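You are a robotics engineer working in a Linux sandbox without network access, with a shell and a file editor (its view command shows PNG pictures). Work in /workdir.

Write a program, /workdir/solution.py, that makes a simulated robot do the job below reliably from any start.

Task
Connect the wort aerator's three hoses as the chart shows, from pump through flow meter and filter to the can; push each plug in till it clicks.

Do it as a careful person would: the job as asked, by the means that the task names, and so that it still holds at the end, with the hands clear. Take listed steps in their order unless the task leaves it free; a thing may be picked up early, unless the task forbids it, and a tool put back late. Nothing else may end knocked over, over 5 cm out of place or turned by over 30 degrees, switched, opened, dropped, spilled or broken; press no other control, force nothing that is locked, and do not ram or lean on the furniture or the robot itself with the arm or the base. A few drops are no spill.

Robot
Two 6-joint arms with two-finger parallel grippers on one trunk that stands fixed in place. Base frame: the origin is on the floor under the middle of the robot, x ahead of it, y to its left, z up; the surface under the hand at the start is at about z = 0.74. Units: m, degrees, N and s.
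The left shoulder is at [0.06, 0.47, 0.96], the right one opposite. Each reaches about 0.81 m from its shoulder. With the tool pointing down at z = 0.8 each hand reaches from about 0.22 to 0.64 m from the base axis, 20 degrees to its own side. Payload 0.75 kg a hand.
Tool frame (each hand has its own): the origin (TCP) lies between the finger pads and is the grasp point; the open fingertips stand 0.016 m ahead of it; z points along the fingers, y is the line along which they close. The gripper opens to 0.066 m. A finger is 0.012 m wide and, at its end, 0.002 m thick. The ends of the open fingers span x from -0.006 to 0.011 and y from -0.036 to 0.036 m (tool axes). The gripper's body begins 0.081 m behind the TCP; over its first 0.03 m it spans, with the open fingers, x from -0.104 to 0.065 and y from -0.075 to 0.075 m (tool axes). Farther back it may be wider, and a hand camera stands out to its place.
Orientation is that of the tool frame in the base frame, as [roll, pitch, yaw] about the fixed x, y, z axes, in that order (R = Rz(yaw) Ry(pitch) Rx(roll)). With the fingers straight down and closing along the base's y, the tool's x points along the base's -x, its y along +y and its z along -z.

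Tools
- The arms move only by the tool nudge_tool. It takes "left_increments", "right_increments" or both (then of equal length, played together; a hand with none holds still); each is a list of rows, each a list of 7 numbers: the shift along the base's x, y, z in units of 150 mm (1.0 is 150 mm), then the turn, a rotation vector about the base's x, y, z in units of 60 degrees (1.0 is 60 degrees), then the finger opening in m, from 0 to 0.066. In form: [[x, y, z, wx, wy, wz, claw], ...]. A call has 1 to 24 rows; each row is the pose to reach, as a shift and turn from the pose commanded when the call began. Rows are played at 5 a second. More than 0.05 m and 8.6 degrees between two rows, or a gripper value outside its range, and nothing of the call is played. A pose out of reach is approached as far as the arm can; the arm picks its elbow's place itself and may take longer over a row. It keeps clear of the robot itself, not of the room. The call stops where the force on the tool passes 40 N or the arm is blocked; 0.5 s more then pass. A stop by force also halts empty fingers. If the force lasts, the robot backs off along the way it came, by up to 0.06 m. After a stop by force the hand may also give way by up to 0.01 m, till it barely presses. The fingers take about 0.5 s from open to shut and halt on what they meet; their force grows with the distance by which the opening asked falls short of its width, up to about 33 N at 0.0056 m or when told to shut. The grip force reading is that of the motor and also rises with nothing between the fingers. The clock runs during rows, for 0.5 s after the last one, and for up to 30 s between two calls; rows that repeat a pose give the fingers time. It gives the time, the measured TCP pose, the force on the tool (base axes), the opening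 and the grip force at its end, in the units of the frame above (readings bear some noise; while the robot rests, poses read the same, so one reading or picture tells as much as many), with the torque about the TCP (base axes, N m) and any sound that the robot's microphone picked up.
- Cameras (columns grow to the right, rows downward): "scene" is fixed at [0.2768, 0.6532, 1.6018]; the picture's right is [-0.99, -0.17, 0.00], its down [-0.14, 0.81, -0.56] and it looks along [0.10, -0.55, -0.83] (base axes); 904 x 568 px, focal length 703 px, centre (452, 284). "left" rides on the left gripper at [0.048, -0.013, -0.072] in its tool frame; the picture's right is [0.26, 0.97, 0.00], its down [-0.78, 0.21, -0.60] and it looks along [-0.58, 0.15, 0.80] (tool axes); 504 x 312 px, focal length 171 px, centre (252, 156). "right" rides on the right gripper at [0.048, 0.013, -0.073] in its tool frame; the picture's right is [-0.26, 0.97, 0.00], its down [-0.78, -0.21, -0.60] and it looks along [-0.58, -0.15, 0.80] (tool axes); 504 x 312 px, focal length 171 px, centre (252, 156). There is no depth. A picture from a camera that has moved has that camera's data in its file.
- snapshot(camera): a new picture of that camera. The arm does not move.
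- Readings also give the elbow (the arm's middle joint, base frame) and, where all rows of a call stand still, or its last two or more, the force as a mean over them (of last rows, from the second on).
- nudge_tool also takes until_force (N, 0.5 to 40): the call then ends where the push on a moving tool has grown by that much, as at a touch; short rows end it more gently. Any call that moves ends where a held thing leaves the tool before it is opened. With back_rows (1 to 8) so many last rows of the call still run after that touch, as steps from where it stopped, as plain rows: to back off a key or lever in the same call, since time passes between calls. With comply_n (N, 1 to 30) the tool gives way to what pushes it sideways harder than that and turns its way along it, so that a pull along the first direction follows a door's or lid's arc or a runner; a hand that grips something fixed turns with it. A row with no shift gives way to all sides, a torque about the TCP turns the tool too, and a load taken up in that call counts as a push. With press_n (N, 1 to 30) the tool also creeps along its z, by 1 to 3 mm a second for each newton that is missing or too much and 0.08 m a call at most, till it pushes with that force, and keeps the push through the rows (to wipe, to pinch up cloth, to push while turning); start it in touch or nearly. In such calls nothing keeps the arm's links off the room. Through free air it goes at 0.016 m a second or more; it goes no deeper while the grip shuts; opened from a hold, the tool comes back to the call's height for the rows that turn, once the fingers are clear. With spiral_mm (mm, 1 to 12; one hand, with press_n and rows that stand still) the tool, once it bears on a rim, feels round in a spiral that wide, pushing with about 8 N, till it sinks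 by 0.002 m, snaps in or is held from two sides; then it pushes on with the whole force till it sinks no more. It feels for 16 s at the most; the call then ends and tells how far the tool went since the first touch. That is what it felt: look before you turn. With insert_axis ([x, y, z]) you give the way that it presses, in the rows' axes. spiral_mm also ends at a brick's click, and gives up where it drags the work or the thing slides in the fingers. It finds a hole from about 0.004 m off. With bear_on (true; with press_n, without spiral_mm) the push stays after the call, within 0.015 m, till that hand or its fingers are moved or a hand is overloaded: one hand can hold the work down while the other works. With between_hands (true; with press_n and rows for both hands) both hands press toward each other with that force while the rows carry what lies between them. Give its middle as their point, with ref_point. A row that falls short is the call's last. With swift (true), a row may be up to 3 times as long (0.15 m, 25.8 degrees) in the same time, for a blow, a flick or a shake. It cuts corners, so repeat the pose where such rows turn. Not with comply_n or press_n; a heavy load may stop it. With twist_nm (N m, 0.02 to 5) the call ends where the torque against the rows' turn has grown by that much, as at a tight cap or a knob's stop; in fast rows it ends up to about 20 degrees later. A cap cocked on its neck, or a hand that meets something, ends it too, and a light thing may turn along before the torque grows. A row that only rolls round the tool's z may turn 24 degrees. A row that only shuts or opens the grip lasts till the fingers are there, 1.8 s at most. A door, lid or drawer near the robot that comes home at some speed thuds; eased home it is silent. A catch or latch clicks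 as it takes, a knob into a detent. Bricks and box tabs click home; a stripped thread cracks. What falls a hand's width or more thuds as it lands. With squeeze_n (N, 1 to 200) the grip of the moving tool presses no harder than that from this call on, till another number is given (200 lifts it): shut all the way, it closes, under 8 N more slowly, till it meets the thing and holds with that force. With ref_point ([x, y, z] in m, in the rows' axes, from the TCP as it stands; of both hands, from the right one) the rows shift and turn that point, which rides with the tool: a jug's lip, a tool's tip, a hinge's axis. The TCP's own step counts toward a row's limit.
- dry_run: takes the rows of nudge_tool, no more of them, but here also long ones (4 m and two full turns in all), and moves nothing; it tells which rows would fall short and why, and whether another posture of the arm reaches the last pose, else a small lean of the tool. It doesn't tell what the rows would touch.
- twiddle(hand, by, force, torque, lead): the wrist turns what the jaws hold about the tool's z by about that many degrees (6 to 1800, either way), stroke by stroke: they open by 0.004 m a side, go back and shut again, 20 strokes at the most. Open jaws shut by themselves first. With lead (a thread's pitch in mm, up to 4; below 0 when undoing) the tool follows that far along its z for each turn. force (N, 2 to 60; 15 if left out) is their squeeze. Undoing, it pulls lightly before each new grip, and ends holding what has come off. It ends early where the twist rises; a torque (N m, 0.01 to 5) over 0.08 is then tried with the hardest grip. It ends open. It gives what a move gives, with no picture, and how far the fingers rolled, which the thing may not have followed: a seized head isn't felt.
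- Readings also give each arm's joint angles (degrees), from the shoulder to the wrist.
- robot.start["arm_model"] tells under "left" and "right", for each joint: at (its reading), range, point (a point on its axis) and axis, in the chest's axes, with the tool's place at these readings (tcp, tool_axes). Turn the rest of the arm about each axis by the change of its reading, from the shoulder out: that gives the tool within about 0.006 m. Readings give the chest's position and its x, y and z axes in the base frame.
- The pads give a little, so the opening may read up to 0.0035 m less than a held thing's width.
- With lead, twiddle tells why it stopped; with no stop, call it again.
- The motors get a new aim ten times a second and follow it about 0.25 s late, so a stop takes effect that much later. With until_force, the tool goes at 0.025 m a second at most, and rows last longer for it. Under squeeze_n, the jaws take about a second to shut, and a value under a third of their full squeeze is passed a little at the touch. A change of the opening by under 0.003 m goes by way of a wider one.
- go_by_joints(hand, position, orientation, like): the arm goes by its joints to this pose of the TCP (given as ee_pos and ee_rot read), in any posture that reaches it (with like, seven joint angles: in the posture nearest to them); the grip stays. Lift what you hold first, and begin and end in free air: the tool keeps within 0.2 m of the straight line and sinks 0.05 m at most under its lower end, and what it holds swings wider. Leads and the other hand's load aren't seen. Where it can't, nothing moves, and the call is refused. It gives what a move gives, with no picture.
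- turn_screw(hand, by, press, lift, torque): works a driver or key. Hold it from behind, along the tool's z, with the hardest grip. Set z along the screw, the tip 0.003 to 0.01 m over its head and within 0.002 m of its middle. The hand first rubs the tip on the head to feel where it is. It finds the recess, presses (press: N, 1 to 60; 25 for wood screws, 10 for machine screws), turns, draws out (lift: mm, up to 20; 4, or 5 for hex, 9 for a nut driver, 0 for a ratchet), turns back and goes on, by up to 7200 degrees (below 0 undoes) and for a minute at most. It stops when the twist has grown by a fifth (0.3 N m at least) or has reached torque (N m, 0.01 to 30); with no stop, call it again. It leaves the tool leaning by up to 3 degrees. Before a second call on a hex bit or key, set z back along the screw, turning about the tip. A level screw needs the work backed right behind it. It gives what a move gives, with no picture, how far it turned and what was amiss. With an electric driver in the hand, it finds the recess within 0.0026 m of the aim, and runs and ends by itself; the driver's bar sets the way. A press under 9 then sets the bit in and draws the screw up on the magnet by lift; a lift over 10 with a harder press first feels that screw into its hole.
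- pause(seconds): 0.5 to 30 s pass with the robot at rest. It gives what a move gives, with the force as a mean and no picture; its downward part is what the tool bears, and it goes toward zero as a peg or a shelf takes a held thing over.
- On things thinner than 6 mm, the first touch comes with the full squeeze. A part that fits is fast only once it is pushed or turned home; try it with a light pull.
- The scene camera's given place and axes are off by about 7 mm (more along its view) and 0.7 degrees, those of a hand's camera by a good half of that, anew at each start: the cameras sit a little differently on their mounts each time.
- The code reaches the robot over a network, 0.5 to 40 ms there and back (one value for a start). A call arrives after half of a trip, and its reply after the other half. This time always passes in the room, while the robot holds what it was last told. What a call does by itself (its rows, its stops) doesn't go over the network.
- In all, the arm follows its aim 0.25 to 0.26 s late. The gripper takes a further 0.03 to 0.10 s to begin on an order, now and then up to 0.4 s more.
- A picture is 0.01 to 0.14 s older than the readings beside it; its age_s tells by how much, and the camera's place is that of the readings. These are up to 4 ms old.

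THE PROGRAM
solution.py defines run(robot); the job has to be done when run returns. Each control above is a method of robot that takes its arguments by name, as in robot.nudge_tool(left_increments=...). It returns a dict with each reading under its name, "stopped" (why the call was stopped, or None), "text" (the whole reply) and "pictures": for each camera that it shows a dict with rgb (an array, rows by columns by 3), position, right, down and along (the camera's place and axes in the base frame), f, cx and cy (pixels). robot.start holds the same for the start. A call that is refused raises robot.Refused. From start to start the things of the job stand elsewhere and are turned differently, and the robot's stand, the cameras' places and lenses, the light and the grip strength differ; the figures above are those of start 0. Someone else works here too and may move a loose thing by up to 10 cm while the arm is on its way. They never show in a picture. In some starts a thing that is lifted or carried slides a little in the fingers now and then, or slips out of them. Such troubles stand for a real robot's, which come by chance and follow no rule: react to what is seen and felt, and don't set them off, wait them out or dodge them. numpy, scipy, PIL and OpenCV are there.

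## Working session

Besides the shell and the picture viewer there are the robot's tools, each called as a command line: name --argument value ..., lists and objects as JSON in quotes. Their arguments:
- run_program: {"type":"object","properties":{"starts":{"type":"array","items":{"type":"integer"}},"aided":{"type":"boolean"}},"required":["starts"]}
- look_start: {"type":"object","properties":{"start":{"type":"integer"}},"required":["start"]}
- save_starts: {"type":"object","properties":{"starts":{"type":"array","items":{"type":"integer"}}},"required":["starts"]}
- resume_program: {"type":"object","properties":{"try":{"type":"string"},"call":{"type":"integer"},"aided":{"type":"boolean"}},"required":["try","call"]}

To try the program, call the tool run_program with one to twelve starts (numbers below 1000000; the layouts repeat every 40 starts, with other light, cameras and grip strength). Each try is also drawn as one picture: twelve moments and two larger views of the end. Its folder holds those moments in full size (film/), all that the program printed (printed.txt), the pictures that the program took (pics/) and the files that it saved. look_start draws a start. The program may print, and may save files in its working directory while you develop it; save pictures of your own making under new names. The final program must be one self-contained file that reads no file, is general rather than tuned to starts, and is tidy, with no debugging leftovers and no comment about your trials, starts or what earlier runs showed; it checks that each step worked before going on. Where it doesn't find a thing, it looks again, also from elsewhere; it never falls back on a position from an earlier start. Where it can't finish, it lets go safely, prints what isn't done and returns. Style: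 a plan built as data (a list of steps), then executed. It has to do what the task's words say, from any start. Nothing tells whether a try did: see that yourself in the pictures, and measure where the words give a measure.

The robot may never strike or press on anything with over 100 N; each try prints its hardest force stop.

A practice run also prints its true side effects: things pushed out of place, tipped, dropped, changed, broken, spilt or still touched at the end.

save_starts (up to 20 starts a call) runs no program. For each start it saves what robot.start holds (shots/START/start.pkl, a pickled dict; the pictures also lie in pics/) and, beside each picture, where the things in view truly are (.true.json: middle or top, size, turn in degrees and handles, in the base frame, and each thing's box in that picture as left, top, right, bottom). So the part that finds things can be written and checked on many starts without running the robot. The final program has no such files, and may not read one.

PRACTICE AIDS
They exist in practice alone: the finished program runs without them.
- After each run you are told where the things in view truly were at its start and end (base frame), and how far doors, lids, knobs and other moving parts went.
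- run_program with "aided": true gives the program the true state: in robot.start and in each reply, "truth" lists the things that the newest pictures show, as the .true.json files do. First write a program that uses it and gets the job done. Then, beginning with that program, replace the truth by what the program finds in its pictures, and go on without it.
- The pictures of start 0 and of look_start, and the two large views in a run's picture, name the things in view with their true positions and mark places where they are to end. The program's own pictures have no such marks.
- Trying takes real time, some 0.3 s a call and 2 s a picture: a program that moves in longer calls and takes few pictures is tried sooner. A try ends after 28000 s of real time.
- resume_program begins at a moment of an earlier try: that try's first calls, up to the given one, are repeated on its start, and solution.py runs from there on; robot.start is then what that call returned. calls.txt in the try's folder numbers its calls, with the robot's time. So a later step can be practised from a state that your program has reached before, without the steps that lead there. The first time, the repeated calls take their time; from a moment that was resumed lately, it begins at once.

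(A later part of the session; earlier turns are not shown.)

run_program --starts '[11,12,13,14,15,16,17,18,19]' --aided true

```text
start 11: the program ran to its end; ended at 64 s after 40 calls; force stops 0; side effects: none; picture: runs/013_start11/film.png
truly, at the start (base frame, m): yellow hose middle [0.398, 0.137, 0.745]; hose plug middle [0.369, 0.395, 0.748], turned 9.0 degrees; hose plug middle [0.46, -0.115, 0.748], turned -170.0 degrees; red hose middle [0.408, -0.021, 0.744]; hose plug middle [0.48, 0.23, 0.748], turned 169.0 degrees; hose plug middle [0.357, -0.278, 0.748], turned -9.0 degrees; blue hose middle [0.368, -0.077, 0.746]; hose plug middle [0.409, 0.166, 0.748], turned -41.0 degrees; hose plug middle [0.414, -0.328, 0.748], turned 2.0 degrees
truly, at the end (base frame, m): yellow hose middle [0.398, 0.137, 0.745]; hose plug middle [0.369, 0.395, 0.748], turned 9.0 degrees; hose plug middle [0.46, -0.115, 0.748], turned -170.0 degrees; red hose middle [0.408, -0.021, 0.744]; hose plug middle [0.48, 0.23, 0.748], turned 169.0 degrees; hose plug middle [0.357, -0.278, 0.748], turned -9.0 degrees; blue hose middle [0.368, -0.077, 0.746]; hose plug middle [0.409, 0.166, 0.748], turned -41.0 degrees; hose plug middle [0.414, -0.328, 0.748], turned 2.0 degrees; funnel lid middle [0.355, 0.7, 0.752], turned -90.0 degrees
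adjust 31 0.13 0.7s
adjust 42 0.15 0.7s
0.5145 0.2693 [ 0.     -0.145  -0.215  -0.3297 -0.3995 -0.5599] 12

start 12: the program ran to its end; ended at 67 s after 40 calls; force stops 0; side effects: none; picture: runs/013_start12/film.png
truly, at the start (base frame, m): yellow hose middle [0.463, 0.118, 0.746]; hose plug middle [0.435, 0.378, 0.748], turned -177.0 degrees; hose plug middle [0.502, -0.14, 0.748], turned -2.0 degrees; red hose middle [0.361, 0.17, 0.744]; hose plug middle [0.35, 0.431, 0.748], turned -176.0 degrees; hose plug middle [0.395, -0.09, 0.748], turned 6.0 degrees; blue hose middle [0.47, -0.043, 0.744]; hose plug middle [0.481, 0.216, 0.748], turned -174.0 degrees; hose plug middle [0.488, -0.302, 0.748], turned 2.0 degrees
truly, at the end (base frame, m): yellow hose middle [0.463, 0.118, 0.746]; hose plug middle [0.435, 0.378, 0.748], turned -177.0 degrees; hose plug middle [0.502, -0.14, 0.748], turned -2.0 degrees; red hose middle [0.361, 0.17, 0.744]; hose plug middle [0.35, 0.431, 0.748], turned -176.0 degrees; hose plug middle [0.395, -0.09, 0.748], turned 6.0 degrees; blue hose middle [0.47, -0.043, 0.744]; hose plug middle [0.481, 0.216, 0.748], turned -174.0 degrees; hose plug middle [0.488, -0.302, 0.748], turned 2.0 degrees
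adjust 22 0.06 0.6s
adjust 38 0.13 0.8s
0.5725 0.3190 [ 0.     -0.1453 -0.2153 -0.3299 -0.3997 -0.5598] 12

start 13: the program ran to its end; ended at 67 s after 40 calls; force stops 0; side effects: none; picture: runs/013_start13/film.png
truly, at the start (base frame, m): yellow hose middle [0.323, 0.091, 0.744]; hose plug middle [0.351, 0.351, 0.748], turned 176.0 degrees; hose plug middle [0.318, -0.171, 0.748], turned -3.0 degrees; red hose middle [0.493, 0.003, 0.744]; hose plug middle [0.446, 0.26, 0.748], turned -168.0 degrees; hose plug middle [0.563, -0.25, 0.748], turned 14.0 degrees; blue hose middle [0.378, -0.003, 0.744]; hose plug middle [0.397, 0.258, 0.748], turned 178.0 degrees; hose plug middle [0.381, -0.265, 0.748], turned -1.0 degrees
truly, at the end (base frame, m): yellow hose middle [0.323, 0.091, 0.744]; hose plug middle [0.351, 0.351, 0.748], turned 176.0 degrees; hose plug middle [0.318, -0.171, 0.748], turned -3.0 degrees; red hose middle [0.493, 0.003, 0.744]; hose plug middle [0.446, 0.26, 0.748], turned -168.0 degrees; hose plug middle [0.563, -0.25, 0.748], turned 14.0 degrees; blue hose middle [0.378, -0.003, 0.744]; hose plug middle [0.397, 0.258, 0.748], turned 178.0 degrees; hose plug middle [0.381, -0.265, 0.748], turned -1.0 degrees; funnel lid middle [0.405, 0.65, 0.752], turned -90.0 degrees
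adjust 32 0.09 0.6s
adjust 42 0.10 0.7s
0.5601 0.2198 [ 0.     -0.1449 -0.2147 -0.3297 -0.3997 -0.5596] 12

start 14: the program ran to its end; ended at 66 s after 40 calls; force stops 0; side effects: none; picture: runs/013_start14/film.png
truly, at the start (base frame, m): yellow hose middle [0.288, 0.039, 0.744]; hose plug middle [0.294, 0.3, 0.748], turned -180.0 degrees; hose plug middle [0.304, -0.223, 0.748], turned 2.0 degrees; red hose middle [0.385, -0.038, 0.744]; hose plug middle [0.396, 0.223, 0.748], turned 179.0 degrees; hose plug middle [0.395, -0.3, 0.748], turned 1.0 degrees; blue hose middle [0.484, -0.118, 0.744]; hose plug middle [0.448, 0.142, 0.748], turned -170.0 degrees; hose plug middle [0.542, -0.373, 0.748], turned 11.0 degrees; hose chart middle [0.728, 0.124, 0.898], turned -91.0 degrees
truly, at the end (base frame, m): yellow hose middle [0.288, 0.039, 0.744]; hose plug middle [0.294, 0.3, 0.748], turned -180.0 degrees; hose plug middle [0.304, -0.223, 0.748], turned 2.0 degrees; red hose middle [0.385, -0.038, 0.744]; hose plug middle [0.396, 0.223, 0.748], turned 179.0 degrees; hose plug middle [0.395, -0.3, 0.748], turned 1.0 degrees; blue hose middle [0.484, -0.118, 0.744]; hose plug middle [0.448, 0.142, 0.748], turned -170.0 degrees; hose plug middle [0.542, -0.373, 0.748], turned 11.0 degrees
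adjust 21 0.11 0.6s
adjust 42 0.13 0.8s
0.5188 0.2687 [ 0.     -0.145  -0.2152 -0.3302 -0.4003 -0.5604] 12

start 15: the program ran to its end; ended at 68 s after 40 calls; force stops 0; side effects: none; picture: runs/013_start15/film.png
truly, at the start (base frame, m): yellow hose middle [0.367, 0.17, 0.744]; hose plug middle [0.422, 0.425, 0.748], turned 170.0 degrees; hose plug middle [0.335, -0.09, 0.748], turned -9.0 degrees; red hose middle [0.54, 0.015, 0.744]; hose plug middle [0.557, 0.276, 0.748], turned 178.0 degrees; hose plug middle [0.544, -0.247, 0.748], turned -1.0 degrees; blue hose middle [0.47, -0.016, 0.744]; hose plug middle [0.49, 0.245, 0.748], turned 177.0 degrees; hose plug middle [0.473, -0.278, 0.748], turned -2.0 degrees
truly, at the end (base frame, m): yellow hose middle [0.367, 0.17, 0.744]; hose plug middle [0.422, 0.425, 0.748], turned 170.0 degrees; hose plug middle [0.335, -0.09, 0.748], turned -9.0 degrees; red hose middle [0.54, 0.015, 0.744]; hose plug middle [0.557, 0.276, 0.748], turned 178.0 degrees; hose plug middle [0.544, -0.247, 0.748], turned -1.0 degrees; blue hose middle [0.47, -0.016, 0.744]; hose plug middle [0.49, 0.245, 0.748], turned 177.0 degrees; hose plug middle [0.473, -0.278, 0.748], turned -2.0 degrees; hose chart middle [0.746, 0.031, 0.898], turned -86.0 degrees
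adjust 17 0.05 0.5s
adjust 39 0.13 0.6s
0.5558 0.3196 [ 0.     -0.1451 -0.2148 -0.3298 -0.3997 -0.5597] 12

start 16: the program ran to its end; ended at 64 s after 40 calls; force stops 0; side effects: none; picture: runs/013_start16/film.png
truly, at the start (base frame, m): yellow hose middle [0.33, 0.081, 0.744]; hose plug middle [0.384, 0.337, 0.748], turned 170.0 degrees; hose plug middle [0.3, -0.179, 0.748], turned -8.0 degrees; red hose middle [0.446, 0.07, 0.744]; hose plug middle [0.459, 0.331, 0.748], turned 179.0 degrees; hose plug middle [0.455, -0.192, 0.748], turned 0.0 degrees; blue hose middle [0.488, -0.021, 0.744]; hose plug middle [0.508, 0.24, 0.748], turned 177.0 degrees; hose plug middle [0.491, -0.283, 0.748], turned -2.0 degrees
truly, at the end (base frame, m): yellow hose middle [0.33, 0.081, 0.744]; hose plug middle [0.384, 0.337, 0.748], turned 170.0 degrees; hose plug middle [0.3, -0.179, 0.748], turned -8.0 degrees; red hose middle [0.446, 0.07, 0.744]; hose plug middle [0.459, 0.331, 0.748], turned 179.0 degrees; hose plug middle [0.455, -0.192, 0.748], turned 0.0 degrees; blue hose middle [0.488, -0.021, 0.744]; hose plug middle [0.508, 0.24, 0.748], turned 177.0 degrees; hose plug middle [0.491, -0.283, 0.748], turned -2.0 degrees; funnel lid middle [0.355, 0.7, 0.752], turned -90.0 degrees
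adjust 29 0.09 0.6s
adjust 43 0.11 0.7s
0.5098 0.2703 [ 0.     -0.1451 -0.2151 -0.33   -0.3998 -0.5595] 12

start 17: the program ran to its end; ended at 64 s after 40 calls; force stops 0; side effects: none; picture: runs/013_start17/film.png
truly, at the start (base frame, m): yellow hose middle [0.269, 0.018, 0.744]; hose plug middle [0.269, 0.28, 0.748], turned -178.0 degrees; hose plug middle [0.293, -0.242, 0.748], turned 4.0 degrees; red hose middle [0.329, -0.004, 0.744]; hose plug middle [0.342, 0.257, 0.748], turned 179.0 degrees; hose plug middle [0.339, -0.266, 0.748], turned 1.0 degrees; blue hose middle [0.446, -0.022, 0.744]; hose plug middle [0.449, 0.239, 0.748], turned -179.0 degrees; hose plug middle [0.466, -0.283, 0.748], turned 2.0 degrees; hose chart middle [0.785, -0.083, 0.898], turned -94.0 degrees
truly, at the end (base frame, m): yellow hose middle [0.269, 0.018, 0.744]; hose plug middle [0.269, 0.28, 0.748], turned -178.0 degrees; hose plug middle [0.293, -0.242, 0.748], turned 4.0 degrees; red hose middle [0.329, -0.004, 0.744]; hose plug middle [0.342, 0.257, 0.748], turned 179.0 degrees; hose plug middle [0.339, -0.266, 0.748], turned 1.0 degrees; blue hose middle [0.446, -0.022, 0.744]; hose plug middle [0.449, 0.239, 0.748], turned -179.0 degrees; hose plug middle [0.466, -0.283, 0.748], turned 2.0 degrees; funnel lid middle [0.355, 0.6, 0.752], turned -90.0 degrees; gasket ring middle [0.485, 0.548, 0.755], turned -90.0 degrees
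adjust 22 0.14 0.7s
adjust 36 0.13 0.8s
0.5150 0.1707 [ 0.     -0.1452 -0.2154 -0.3303 -0.4005 -0.5604] 12

start 18: the program ran to its end; ended at 68 s after 40 calls; force stops 0; side effects: none; picture: runs/013_start18/film.png
truly, at the start (base frame, m): yellow hose middle [0.335, 0.069, 0.744]; hose plug middle [0.335, 0.331, 0.748], turned -178.0 degrees; hose plug middle [0.358, -0.191, 0.748], turned 3.0 degrees; red hose middle [0.513, 0.132, 0.744]; hose plug middle [0.536, 0.392, 0.748], turned 177.0 degrees; hose plug middle [0.512, -0.13, 0.748], turned -2.0 degrees; blue hose middle [0.458, 0.055, 0.744]; hose plug middle [0.491, 0.314, 0.748], turned 175.0 degrees; hose plug middle [0.448, -0.207, 0.748], turned -4.0 degrees
truly, at the end (base frame, m): yellow hose middle [0.335, 0.069, 0.744]; hose plug middle [0.335, 0.331, 0.748], turned -178.0 degrees; hose plug middle [0.358, -0.191, 0.748], turned 3.0 degrees; red hose middle [0.513, 0.132, 0.744]; hose plug middle [0.536, 0.392, 0.748], turned 177.0 degrees; hose plug middle [0.512, -0.13, 0.748], turned -2.0 degrees; blue hose middle [0.458, 0.055, 0.744]; hose plug middle [0.491, 0.314, 0.748], turned 175.0 degrees; hose plug middle [0.448, -0.207, 0.748], turned -4.0 degrees
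adjust 26 0.08 0.6s
adjust 37 0.13 0.7s
0.5664 0.3192 [ 0.     -0.1449 -0.2148 -0.33   -0.3999 -0.5601] 12

start 19: the program ran to its end; ended at 67 s after 40 calls; force stops 0; side effects: none; picture: runs/013_start19/film.png
truly, at the start (base frame, m): yellow hose middle [0.428, 0.081, 0.744]; hose plug middle [0.394, 0.338, 0.748], turned 175.0 degrees; hose plug middle [0.483, -0.17, 0.748], turned -1.0 degrees; red hose middle [0.345, 0.002, 0.746]; hose plug middle [0.437, 0.241, 0.748], turned 172.0 degrees; hose plug middle [0.343, -0.248, 0.748], turned 17.0 degrees; blue hose middle [0.421, -0.067, 0.746]; hose plug middle [0.449, 0.192, 0.748], turned -3.0 degrees; hose plug middle [0.418, -0.328, 0.748], turned -4.0 degrees
truly, at the end (base frame, m): yellow hose middle [0.428, 0.081, 0.744]; hose plug middle [0.394, 0.338, 0.748], turned 175.0 degrees; hose plug middle [0.483, -0.17, 0.748], turned -1.0 degrees; red hose middle [0.345, 0.002, 0.746]; hose plug middle [0.437, 0.241, 0.748], turned 172.0 degrees; hose plug middle [0.343, -0.248, 0.748], turned 17.0 degrees; blue hose middle [0.421, -0.067, 0.746]; hose plug middle [0.449, 0.192, 0.748], turned -3.0 degrees; hose plug middle [0.418, -0.328, 0.748], turned -4.0 degrees; funnel lid middle [0.405, 0.65, 0.752], turned -90.0 degrees
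adjust 26 0.08 0.7s
adjust 40 0.14 0.8s
0.5636 0.2198 [ 0.     -0.1451 -0.215  -0.3299 -0.3998 -0.5594] 12
```

```bash
cd /workdir; ls; wc -l src/*; cat src/a_head.py src/b_arm.py
```

```text
an1.py
an2.py
base.py
cal1.py
cal2.py
cal3.py
cal4.py
col1.py
des1.py
dev_tail1.py
exp1.py
exp1full.py
geo.py
kin.py
mont.py
obs.pkl
obs2.pkl
pics
rigs.py
runs
see1.py
see2.py
shots
sock1.py
solution.py
src
start0
tip1.py
view
zoomlog.py
   98 src/a_head.py
  122 src/b_arm.py
  135 src/c_view.py
   98 src/d_rig.py
   96 src/f_job.py
  549 total
"""Connects the wort aerator's three hoses with two arms and their hand cameras.

The sockets are surveyed first; they also calibrate both arms. Then each plug is found,
picked up, measured in the fingers and pushed home until it clicks. Units: m and degrees.
"""
from dataclasses import dataclass
from itertools import product

import cv2
import numpy as np
from scipy import ndimage
from scipy.optimize import least_squares
from scipy.spatial.transform import Rotation

X, Y, Z = np.eye(3)
BENCH_Z = 0.74

# A plug, along its axis from its middle toward its tip: (place, radius).
PLUG_RADIUS = 0.008
BARREL = ((-0.0215, 0.005), (-0.0175, PLUG_RADIUS), (0.0095, PLUG_RADIUS))
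SLEEVE = ((-0.0295, 0.0035), (-0.0215, 0.0035))
PLUG_TIP, PLUG_SHOULDER = 0.0215, 0.0095
LYING_Z = BENCH_Z + PLUG_RADIUS
HOSE_RADIUS, HOSE_LENGTH = 0.003, 0.47
# Hose colours as (log red/green, log blue/green), relative to the bench.
HUES = {"blue": (-0.3, 0.55), "yellow": (0.3, -1.1), "red": (1.0, -0.1)}

# The sockets stand in a row, facing the robot.
SOCKET_Z, SOCKET_LENGTH, PAIR_SPACING = BENCH_Z + 0.05, 0.022, 0.07
SOCKETS = ("pump OUT", "filter IN", "filter OUT", "meter IN", "meter OUT", "can AIR")
# The blocks of each device: (depth from, depth to, half width, height), from its front.
DEVICES = {
    "pump": ((0, 0.095, 0.048, 0.106),),
    "filter": ((0, 0.066, 0.06, 0.111), (0.003, 0.063, 0.03, 0.19)),
    "meter": ((0, 0.055, 0.06, 0.106), (0.015, 0.045, 0.022, 0.215)),
    "can": ((0, 0.16, 0.025, 0.18), (0.004, 0.15, 0.045, 0.18), (0.014, 0.14, 0.063, 0.19),
            (0.032, 0.12, 0.078, 0.2), (0.04, 0.12, 0.05, 0.27)),
}

# The gripper, in its own frame.
WIDE = 0.066
HEEL, TOE = np.array([0.0105, 0, 0.016]), np.array([-0.006, 0, 0.016])


class Trouble(Exception):
    """A step did not work."""


# ---------------------------------------------------------------- geometry

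def unit(vector):
    return np.asarray(vector, float) / np.linalg.norm(vector)


def turn(vector):
    return Rotation.from_rotvec(vector).as_matrix()


def turn_vector(matrix):
    return Rotation.from_matrix(matrix).as_rotvec()


def wrap(radians):
    return (radians + np.pi) % (2 * np.pi) - np.pi


def level(heading):
    return np.array([np.cos(np.radians(heading)), np.sin(np.radians(heading)), 0.0])


def heading_of(direction):
    return np.degrees(np.arctan2(direction[1], direction[0]))


def tool_axes(heading, tilt, roll=0.0):
    """Fingers down, facing `heading`, tipped forward by `tilt` and rolled about the heading."""
    lean = Rotation.from_euler("ZXY", [heading, roll, -tilt], degrees=True)
    return lean.as_matrix() @ np.diag([-1.0, 1.0, -1.0])


def tool_angles(axes):
    lean = Rotation.from_matrix(axes @ np.diag([-1.0, 1.0, -1.0]))
    heading, roll, pitch = lean.as_euler("ZXY", degrees=True)
    return np.array([heading, -pitch, roll])


def hand_outline(opening):
    """Points on the outside of the hand: those of the fingers, and those of its body."""
    fingers = [(x, side * (opening / 2 + 0.003 + 0.41 * (0.016 - z)), z)
               for z, front, back in ((0.016, -0.006, 0.011), (-0.005, -0.013, 0.016),
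                                      (-0.025, -0.02, 0.022), (-0.045, -0.027, 0.027))
               for x in (front, back) for side in (1, -1)]
    body = [*product((-0.035, 0.025), np.linspace(-0.075, 0.075, 7), (-0.085, -0.11)),
            *product((-0.06, -0.085, -0.104), (-0.021, 0, 0.021), (-0.098,)),
            *product((-0.112,), (-0.021, 0, 0.021), (-0.118, -0.14)),
            *product((0.069,), (-0.025, 0.025), (-0.072, -0.09)),
            *product((-0.035, 0.035), (-0.04, 0.04), (-0.16, -0.2))]
    return np.array(fingers), np.array(body)


# ---------------------------------------------------------------- arms

class Arm:
    """One arm. Poses are (position, axes), true as far as the arm is calibrated."""

    JOINT_AXES = (Z, Y, Y, X, Y, X)
    WRIST_TO_TOOL = np.array([[0, 0, 1.0], [0, 1, 0], [-1, 0, 0]])
    FRICTION = np.radians([0.08, 0.68, 0.38, 0.15, 0.2, 0.15])
    # How far readings may be off: the joints, the arm's foot, the camera's place and axes.
    ERROR_SPREAD = np.r_[np.radians([0.7, 0.4, 0.4, 2.5, 2, 2.5]), [0.005] * 6,
                         np.radians([0.4] * 3)]

    def __init__(self, robot, name):
        self.robot, self.name, self.side = robot, name, 1 if name == "left" else -1
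        model, chest = robot.start["arm_model"][name], robot.start["chest position"]
        chain = np.array([*(model["point"][i] for i in (1, 3, 5)), model["tcp"]]) + chest
        self.shoulder = chain[0]
        self.upper, self.fore, self.hand = np.linalg.norm(np.diff(chain, axis=0), axis=1)
        self.errors = np.zeros(len(self.ERROR_SPREAD))
        self.opening = WIDE
        self.sounds = []
        self.take(robot.start)
        self.sent = self.forward(self.read)
        self.sag, self.slack = np.zeros(6), np.zeros(6)

    def take(self, reply):
        axes = Rotation.from_euler("xyz", reply[self.name + "_ee_rot"], degrees=True).as_matrix()
        self.read = self.inverse(np.array(reply[self.name + "_ee_pos"]), axes)
        self.width = reply[self.name + "_grip_width"]
        if reply.get("heard"):
            self.sounds.append(str(reply["heard"]))

    def forward(self, joints):
        position, axes = self.shoulder, np.eye(3)
        lengths = (0, self.upper, self.fore, 0, self.hand, 0)
        for axis, angle, length in zip(self.JOINT_AXES, np.transpose(joints), lengths):
            axes = axes @ turn(np.multiply.outer(angle, axis))
            position = position + length * axes[..., 0]
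        return position, axes @ self.WRIST_TO_TOOL

    def inverse(self, position, axes):
        wrist = position - self.hand * axes[:, 2] - self.shoulder
        span = np.clip(np.linalg.norm(wrist), 0.05, self.upper + self.fore - 1e-6)
        waist, dip = np.arctan2(wrist[1], wrist[0]), np.arctan2(-wrist[2], np.hypot(*wrist[:2]))
        rise = np.arccos((self.upper ** 2 + span ** 2 - self.fore ** 2) / (2 * self.upper * span))
        drop = np.arccos((self.fore ** 2 + span ** 2 - self.upper ** 2) / (2 * self.fore * span))
        forearm = Rotation.from_euler("ZY", [waist, dip + drop]).as_matrix()
        bend = Rotation.from_matrix(forearm.T @ axes @ self.WRIST_TO_TOOL.T)
        return np.r_[waist, dip - rise, rise + drop, bend.as_euler("XYX")]

    def true_pose(self, joints, errors):
        position, axes = self.forward(joints + errors[:6])
        return position + errors[6:9], axes

    @property
    def pose(self):
        return self.true_pose(self.read, self.errors)

    def joints_for(self, pose):
        return self.inverse(pose[0] - self.errors[6:9], pose[1]) - self.errors[:6]

    def ease(self, pose):
        """Degrees to spare before the elbow or the wrist is straight, or a joint at its end."""
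        _, shoulder, elbow, twist, bend, roll = np.degrees(self.joints_for(pose))
        return min(elbow - 22, 150 - elbow, shoulder + 150, bend - 12, 120 - bend,
                   160 - abs(twist), 170 - abs(roll))

    def path(self, start, end, step=0.04):
        """Poses along the straight way, with a gentle start and stop."""
        angles = np.array([tool_angles(start[1]), tool_angles(end[1])])
        angles[:, 0] = (angles[:, 0] + 40 * self.side + 180) % 360 - 180 - 40 * self.side
        shift, swing = end[0] - start[0], angles[1] - angles[0]
        bound = np.linalg.norm(swing[1:]) + abs(swing[0])
        count = int(np.ceil(1.5 * max(np.linalg.norm(shift) / step, bound / 8, 0.5)))
        shares = [3 * t * t - 2 * t ** 3 for t in np.arange(1, count + 1) / count]
        return [(start[0] + s * shift, tool_axes(*(angles[0] + s * swing))) for s in shares]

    def play(self, poses, **options):
        """Sends commanded poses; gives the reason if the robot stopped short of them."""
        for first in range(0, len(poses), 24):
            part = poses[first:first + 24]
            rows = [[*(position - self.sent[0]) / 0.15,
                     *turn_vector(axes @ self.sent[1].T) / np.radians(60), self.opening]
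                    for position, axes in part]
            reply = self.robot.nudge_tool(**{self.name + "_increments": rows}, **options)
            self.take(reply)
            self.sent = part[-1]
            if reply["stopped"] or "out of reach" in reply["text"] or "press_n" in options:
                self.sent = self.forward(self.read)
                return reply["stopped"] or "out of reach"
        return None

    def move(self, pose, step=0.04, rest=2, touching=False):
        """Goes straight to a pose, allowing for the sag and the friction of the joints."""
        before, goal = self.read, self.joints_for(pose)
        way = wrap(goal - before)
        slack = np.where(abs(way) > np.radians(0.06), self.FRICTION * np.sign(way), self.slack)
        poses = self.path(self.sent, self.forward(goal + self.sag + slack), step)
        stopped = self.play(poses + poses[-1:] * rest)
        if stopped:
            raise Trouble(f"the {self.name} arm stopped: {stopped}")
        moved, lag = wrap(self.read - before), wrap(self.inverse(*self.sent) - self.read)
        self.slack = np.where(abs(moved) > np.radians(0.12), self.FRICTION * np.sign(moved),
                              np.clip(lag - self.sag, -self.FRICTION, self.FRICTION))
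        if rest and not touching:
            self.sag = lag - self.slack

    def settle(self, pose, tolerance, tries=5):
        """Moves to a pose and corrects until the position is within a tolerance on each axis."""
        for _ in range(tries):
            self.move(pose, step=0.02, rest=1)
            if np.all(abs(self.pose[0] - pose[0]) <= tolerance):
                break

    def grip(self, opening):
        self.opening = opening
        self.play([self.sent] * 4)

    def look(self):
        return View(self.robot.snapshot(camera=self.name)["pictures"][self.name], self)
```

```bash
cd /workdir; cat src/c_view.py src/d_rig.py
```

```text
# ---------------------------------------------------------------- pictures

class View:
    """A hand camera's picture, with its colours measured against the green bench."""

    def __init__(self, picture, arm):
        self.arm, self.joints = arm, arm.read
        self.focal, self.middle = picture["f"], np.array([picture["cx"], picture["cy"]]) - 0.5
        position, axes = arm.forward(arm.read)
        given = np.transpose([picture["right"], picture["down"], picture["along"]])
        self.mount = (axes.T @ (picture["position"] - position),
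                      axes.T @ Rotation.from_matrix(given).as_matrix())
        self.locate()

        self.rgb = np.asarray(picture["rgb"], np.float32)
        logs = np.log(cv2.GaussianBlur(self.rgb, (0, 0), 0.6) + 6)
        red, blue, light = logs[..., 0] - logs[..., 1], logs[..., 2] - logs[..., 1], logs.mean(2)
        bench = (abs(red + blue + 0.38) < 0.22) & (abs(red - blue) < 0.45) & (light > np.log(50))
        if bench.sum() < 500:
            bench = light > np.median(light)
        self.bench_level = np.exp(np.median(light[bench]))
        red, blue, self.light = (m - np.median(m[bench]) for m in (red, blue, light))
        lit = np.clip((self.light + 1.1) / 0.3, 0, 1)
        self.hues = {}
        for colour, hue in HUES.items():
            (along, across), full = unit(hue).tolist(), float(np.hypot(*hue))
            depth, off = red * along + blue * across, abs(red * across - blue * along)
            self.hues[colour] = (np.clip((depth / full - 0.15) / 0.45, 0, 1) * lit
                                 * np.clip((0.12 + 0.42 * depth - off) / 0.1, 0, 1))
        self.grey = np.clip((0.2 - np.hypot(red - 0.15, blue - 0.09)) / 0.1, 0, 1) * lit
        self.white = self.grey * np.clip((self.light + 0.1) / 0.4, 0, 1)
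        self.bench = np.clip((0.12 - np.hypot(red, blue)) / 0.05, 0, 1) * lit

    def on_hand(self, errors):
        """The camera's place and axes in the tool frame."""
        return self.mount[0] + errors[9:12], turn(errors[12:15]) @ self.mount[1]

    def locate(self):
        self.hand = self.arm.true_pose(self.joints, self.arm.errors)
        offset, lens = self.on_hand(self.arm.errors)
        self.position, self.axes = self.hand[0] + self.hand[1] @ offset, self.hand[1] @ lens

    def pixels(self, local):
        return self.middle + self.focal * local[..., :2] / np.maximum(local[..., 2:], 1e-3)

    def project(self, points):
        return self.pixels((points - self.position) @ self.axes)

    def meet(self, pixel, axis, value):
        """Where a pixel's ray meets the plane on which one coordinate has a value."""
        ray = self.axes @ np.r_[(pixel - self.middle) / self.focal, 1]
        return self.position + ray * (value - self.position[axis]) / ray[axis]

    def sample(self, image, points):
        """An image's values at a two-dimensional array of points."""
        return sample(image, self.project(points))


def sample(image, pixels):
    return cv2.remap(image, pixels.astype(np.float32), None, cv2.INTER_LINEAR)


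def grid(xs, ys, zs):
    return np.squeeze(np.stack(np.meshgrid(xs, ys, zs, indexing="ij"), -1))


def find_bores(view, face_x, ys, margin):
    """(score, pixel) of each dark bore in a bright ring on the upright plane at face_x."""
    step = 0.0007
    points = grid(face_x, np.arange(*ys, step), SOCKET_Z + np.arange(-margin - 0.01, margin + 0.01, step))
    image = view.sample(view.rgb.mean(2), points)
    radius = np.hypot(*np.mgrid[-13:14, -13:14]) * step
    blur = 0.55 * (face_x - view.position[0]) / view.focal
    disc = np.float32(radius < 0.0088) / np.sum(radius < 0.0088)
    ring = 1 / (1 + np.exp((0.0042 - radius) / blur))
    ring = ring - np.sum(ring * disc)
    spread = cv2.filter2D(image ** 2, -1, disc) - cv2.filter2D(image, -1, disc) ** 2
    score = (cv2.filter2D(image, -1, np.float32(ring * disc))
             / np.sqrt(np.sum(ring ** 2 * disc) * (np.maximum(spread, 0) + 9)))
    peaks = (score > 0.8) & (score == ndimage.maximum_filter(score, 15))
    found = []
    for i, j in np.argwhere(peaks[13:-13, 13:-13]) + 13:
        rows = np.array([score[i - 1:i + 2, j], score[i, j - 1:j + 2]])
        offset = 0.5 * (rows[:, 0] - rows[:, 2]) / (rows @ [1, -2, 1] - 1e-9)
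        found.append((score[i, j], view.project(points[i, j] + step * np.r_[0, offset])))
    return found


def find_sockets(view, face_xs, margin=0.035):
    """The pixels of the socket mouths in a view, if the row is near one of face_xs."""
    found = []
    for face_x in face_xs:
        half = min(0.45, 1.3 * (face_x - view.position[0]))
        found += find_bores(view, face_x, view.position[1] + np.array([-half, half]), margin)
    pixels = []
    for _, pixel in sorted(found, key=lambda f: -f[0]):
        if all(np.linalg.norm(pixel - other) > 6 for other in pixels):
            pixels.append(pixel)
    return pixels


def name_sockets(view, pixels, face_x):
    """Names the sockets that the picture alone tells: on the blue pump, or in pairs."""
    named = {}
    mouths = [(view.meet(pixel, 0, face_x), pixel) for pixel in pixels]
    for mouth, pixel in mouths:
        beside = mouth + grid(SOCKET_LENGTH, [-0.02, 0.02], [-0.008, 0, 0.008])
        if view.sample(view.hues["blue"], beside).mean(1).max() > 0.6:
            named["pump OUT"] = pixel
    for (left, left_pixel), (right, right_pixel) in product(mouths, mouths):
        if abs(left[1] - right[1] - PAIR_SPACING) < 0.018 and abs(left[2] - right[2]) < 0.01:
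            between = (left + right) / 2 + grid(SOCKET_LENGTH, [-0.006, 0, 0.006], [-0.006, 0.006])
            device = "filter" if np.median(view.sample(view.light, between)) > -0.55 else "meter"
            named[device + " IN"], named[device + " OUT"] = left_pixel, right_pixel
    return named


def find_heels(views):
    """The pixels of the open fingertips' rear corners: the fingers are dark in every view."""
    light = np.sort([v.rgb.mean(2) / v.bench_level for v in views], axis=0)[-2]
    light = cv2.resize(np.float32(light), None, fx=4, fy=4, interpolation=cv2.INTER_CUBIC)
    parts, _ = ndimage.label(cv2.morphologyEx(np.uint8(light < 0.6), cv2.MORPH_OPEN, None))
    fingers = (np.argwhere(np.isin(parts, parts[-40][parts[-40] > 0]))[:, ::-1] - 1.5) / 4
    offset, lens = views[0].mount
    corners = []
    for side in (1, -1):
        heel = HEEL + side * WIDE / 2 * Y
        near, beyond = views[0].pixels((heel + [[0, 0, 0], [2e-3, -side * 1e-3, 1e-3]] - offset) @ lens)
        close = fingers[np.linalg.norm(fingers - near, axis=1) < 40]
        if not len(close):
            raise Trouble("the fingertips cannot be made out")
        corners.append(close[np.argmax(close @ (beyond - near))])
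    return np.array(corners)


# ---------------------------------------------------------------- the devices

class Rig:
    """The row of devices: where the sockets are and what the hands must keep off."""

    def __init__(self, face_x):
        self.face_x, self.ys = face_x, {}
        self.seated = {}

    def mouth(self, socket):
        return np.array([self.face_x, self.ys[socket], SOCKET_Z])

    def seat(self, socket):
        """The middle of a plug that is home in a socket."""
        return self.mouth(socket) - PLUG_SHOULDER * X

    def blocks(self):
        front = self.face_x + SOCKET_LENGTH
        if len(self.ys) < len(SOCKETS):
            return np.array([[(self.face_x - 0.02, -1, 0), (2, 1, BENCH_Z + 0.27)]])
        blocks = [[(front + 0.085, -1, 0), (2, 1, 1.3)]]
        for device, parts in DEVICES.items():
            y = np.mean([y for socket, y in self.ys.items() if socket.startswith(device)])
            blocks += [[(front + near, y - half, 0), (front + far, y + half, BENCH_Z + height)]
                       for near, far, half, height in parts]
        for socket, y in self.ys.items():
            out = 0.045 if socket in self.seated else 0
            blocks.append([(self.face_x - out, y - 0.011, SOCKET_Z - 0.011),
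                           (front, y + 0.011, SOCKET_Z + 0.011)])
        return np.array(blocks)

    def clearance(self, pose, opening):
        """The room that the hand has to spare, beyond a small margin, from devices and bench."""
        blocks = self.blocks()
        spare = []
        for outline, margin in zip(hand_outline(opening), (0.003, 0.007)):
            points = pose[0] + outline @ pose[1].T
            beyond = np.maximum(blocks[:, 0] - points[:, None], points[:, None] - blocks[:, 1])
            gaps = np.linalg.norm(np.maximum(beyond, 0), axis=2) + np.minimum(beyond.max(2), 0)
            spare.append(gaps.min() - margin)
        return min(*spare, points[:, 2].min() - BENCH_Z - 0.007)

    def adjust(self, sightings, heels):
        """Fits the sockets' places and the arms' errors to (view, socket, pixel) sightings."""
        sockets, arms = list(self.ys), list(heels)
        spread = np.r_[[0.1] * (1 + len(sockets)), np.tile(Arm.ERROR_SPREAD, len(arms))]
        prior = np.r_[self.face_x, list(self.ys.values()), np.zeros(len(arms) * len(Arm.ERROR_SPREAD))]
        values = np.r_[prior[:1 + len(sockets)], np.concatenate([arm.errors for arm in arms])]
        corners = HEEL + np.outer([1, -1], (WIDE + 0.001) / 2 * Y)

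        def misses(values):
            found = []
            for arm, errors in zip(arms, np.split(values[1 + len(sockets):], len(arms))):
                views, names, pixels = zip(*[s for s in sightings if s[0].arm is arm])
                mouths = np.array([(values[0], values[1 + sockets.index(n)], SOCKET_Z) for n in names])
                position, axes = arm.true_pose(np.array([v.joints for v in views]), errors)
                offset, lens = (np.array(part) for part in zip(*[v.mount for v in views]))
                offset, lens = offset + errors[9:12], turn(errors[12:15]) @ lens
                in_hand = np.einsum("ni,nij->nj", mouths - position, axes)
                found.append((views[0].pixels(np.einsum("ni,nij->nj", in_hand - offset, lens)) - pixels) / 0.25)
                found.append((views[0].pixels((corners - offset[0]) @ lens[0]) - heels[arm]) / 0.6)
            return np.concatenate(found)

        for scale in (100, 20, 6, 3, 3):
            weights = 1 / np.sqrt(1 + np.sum(misses(values) ** 2, axis=1, keepdims=True) / scale ** 2)
            values = least_squares(lambda v: np.r_[np.ravel(weights * misses(v)), (v - prior) / spread],
                                   values, x_scale=spread, max_nfev=4).x
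        self.face_x, self.ys = values[0], dict(zip(sockets, values[1:]))
        for arm, errors in zip(arms, np.split(values[1 + len(sockets):], len(arms))):
            arm.errors = errors
        return 0.25 * np.median(np.linalg.norm(misses(values), axis=1))

    def measure(self, looks, heels):
        """Tells the sockets in (view, pixels) looks apart and calibrates the arms on them."""
        sightings = [(view, socket, pixel) for view, pixels in looks
                     for socket, pixel in name_sockets(view, pixels, self.face_x).items()]
        if any(sum(s[0].arm is arm for s in sightings) < 6 for arm in heels):
            return False
        self.ys = {name: np.median([v.meet(p, 0, self.face_x)[1] for v, n, p in sightings if n == name])
                   for name in SOCKETS if any(s[1] == name for s in sightings)}
        self.adjust(sightings, heels)

        mouths = []
        for view, pixels in looks:
            view.locate()
            mouths += [(view, pixel, view.meet(pixel, 0, self.face_x)) for pixel in pixels]
        mouths = [(view, pixel, m[1]) for view, pixel, m in mouths if abs(m[2] - SOCKET_Z) < 0.005]
        rest = [y for *_, y in mouths if all(abs(y - known) > 0.05 for known in self.ys.values())]
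        if rest and len(self.ys) == len(SOCKETS) - 1:
            self.ys["can AIR"] = min(rest, key=lambda y: np.sum(np.minimum(abs(rest - y), 0.01)))
        sightings = [(view, socket, pixel) for view, pixel, y in mouths
                     for socket, known in self.ys.items() if abs(y - known) < 0.008]
        if any(sum(s[1] == socket for s in sightings) < 2 for socket in SOCKETS):
            self.ys = {}
            return False
        return self.adjust(sightings, heels) < 0.6
```

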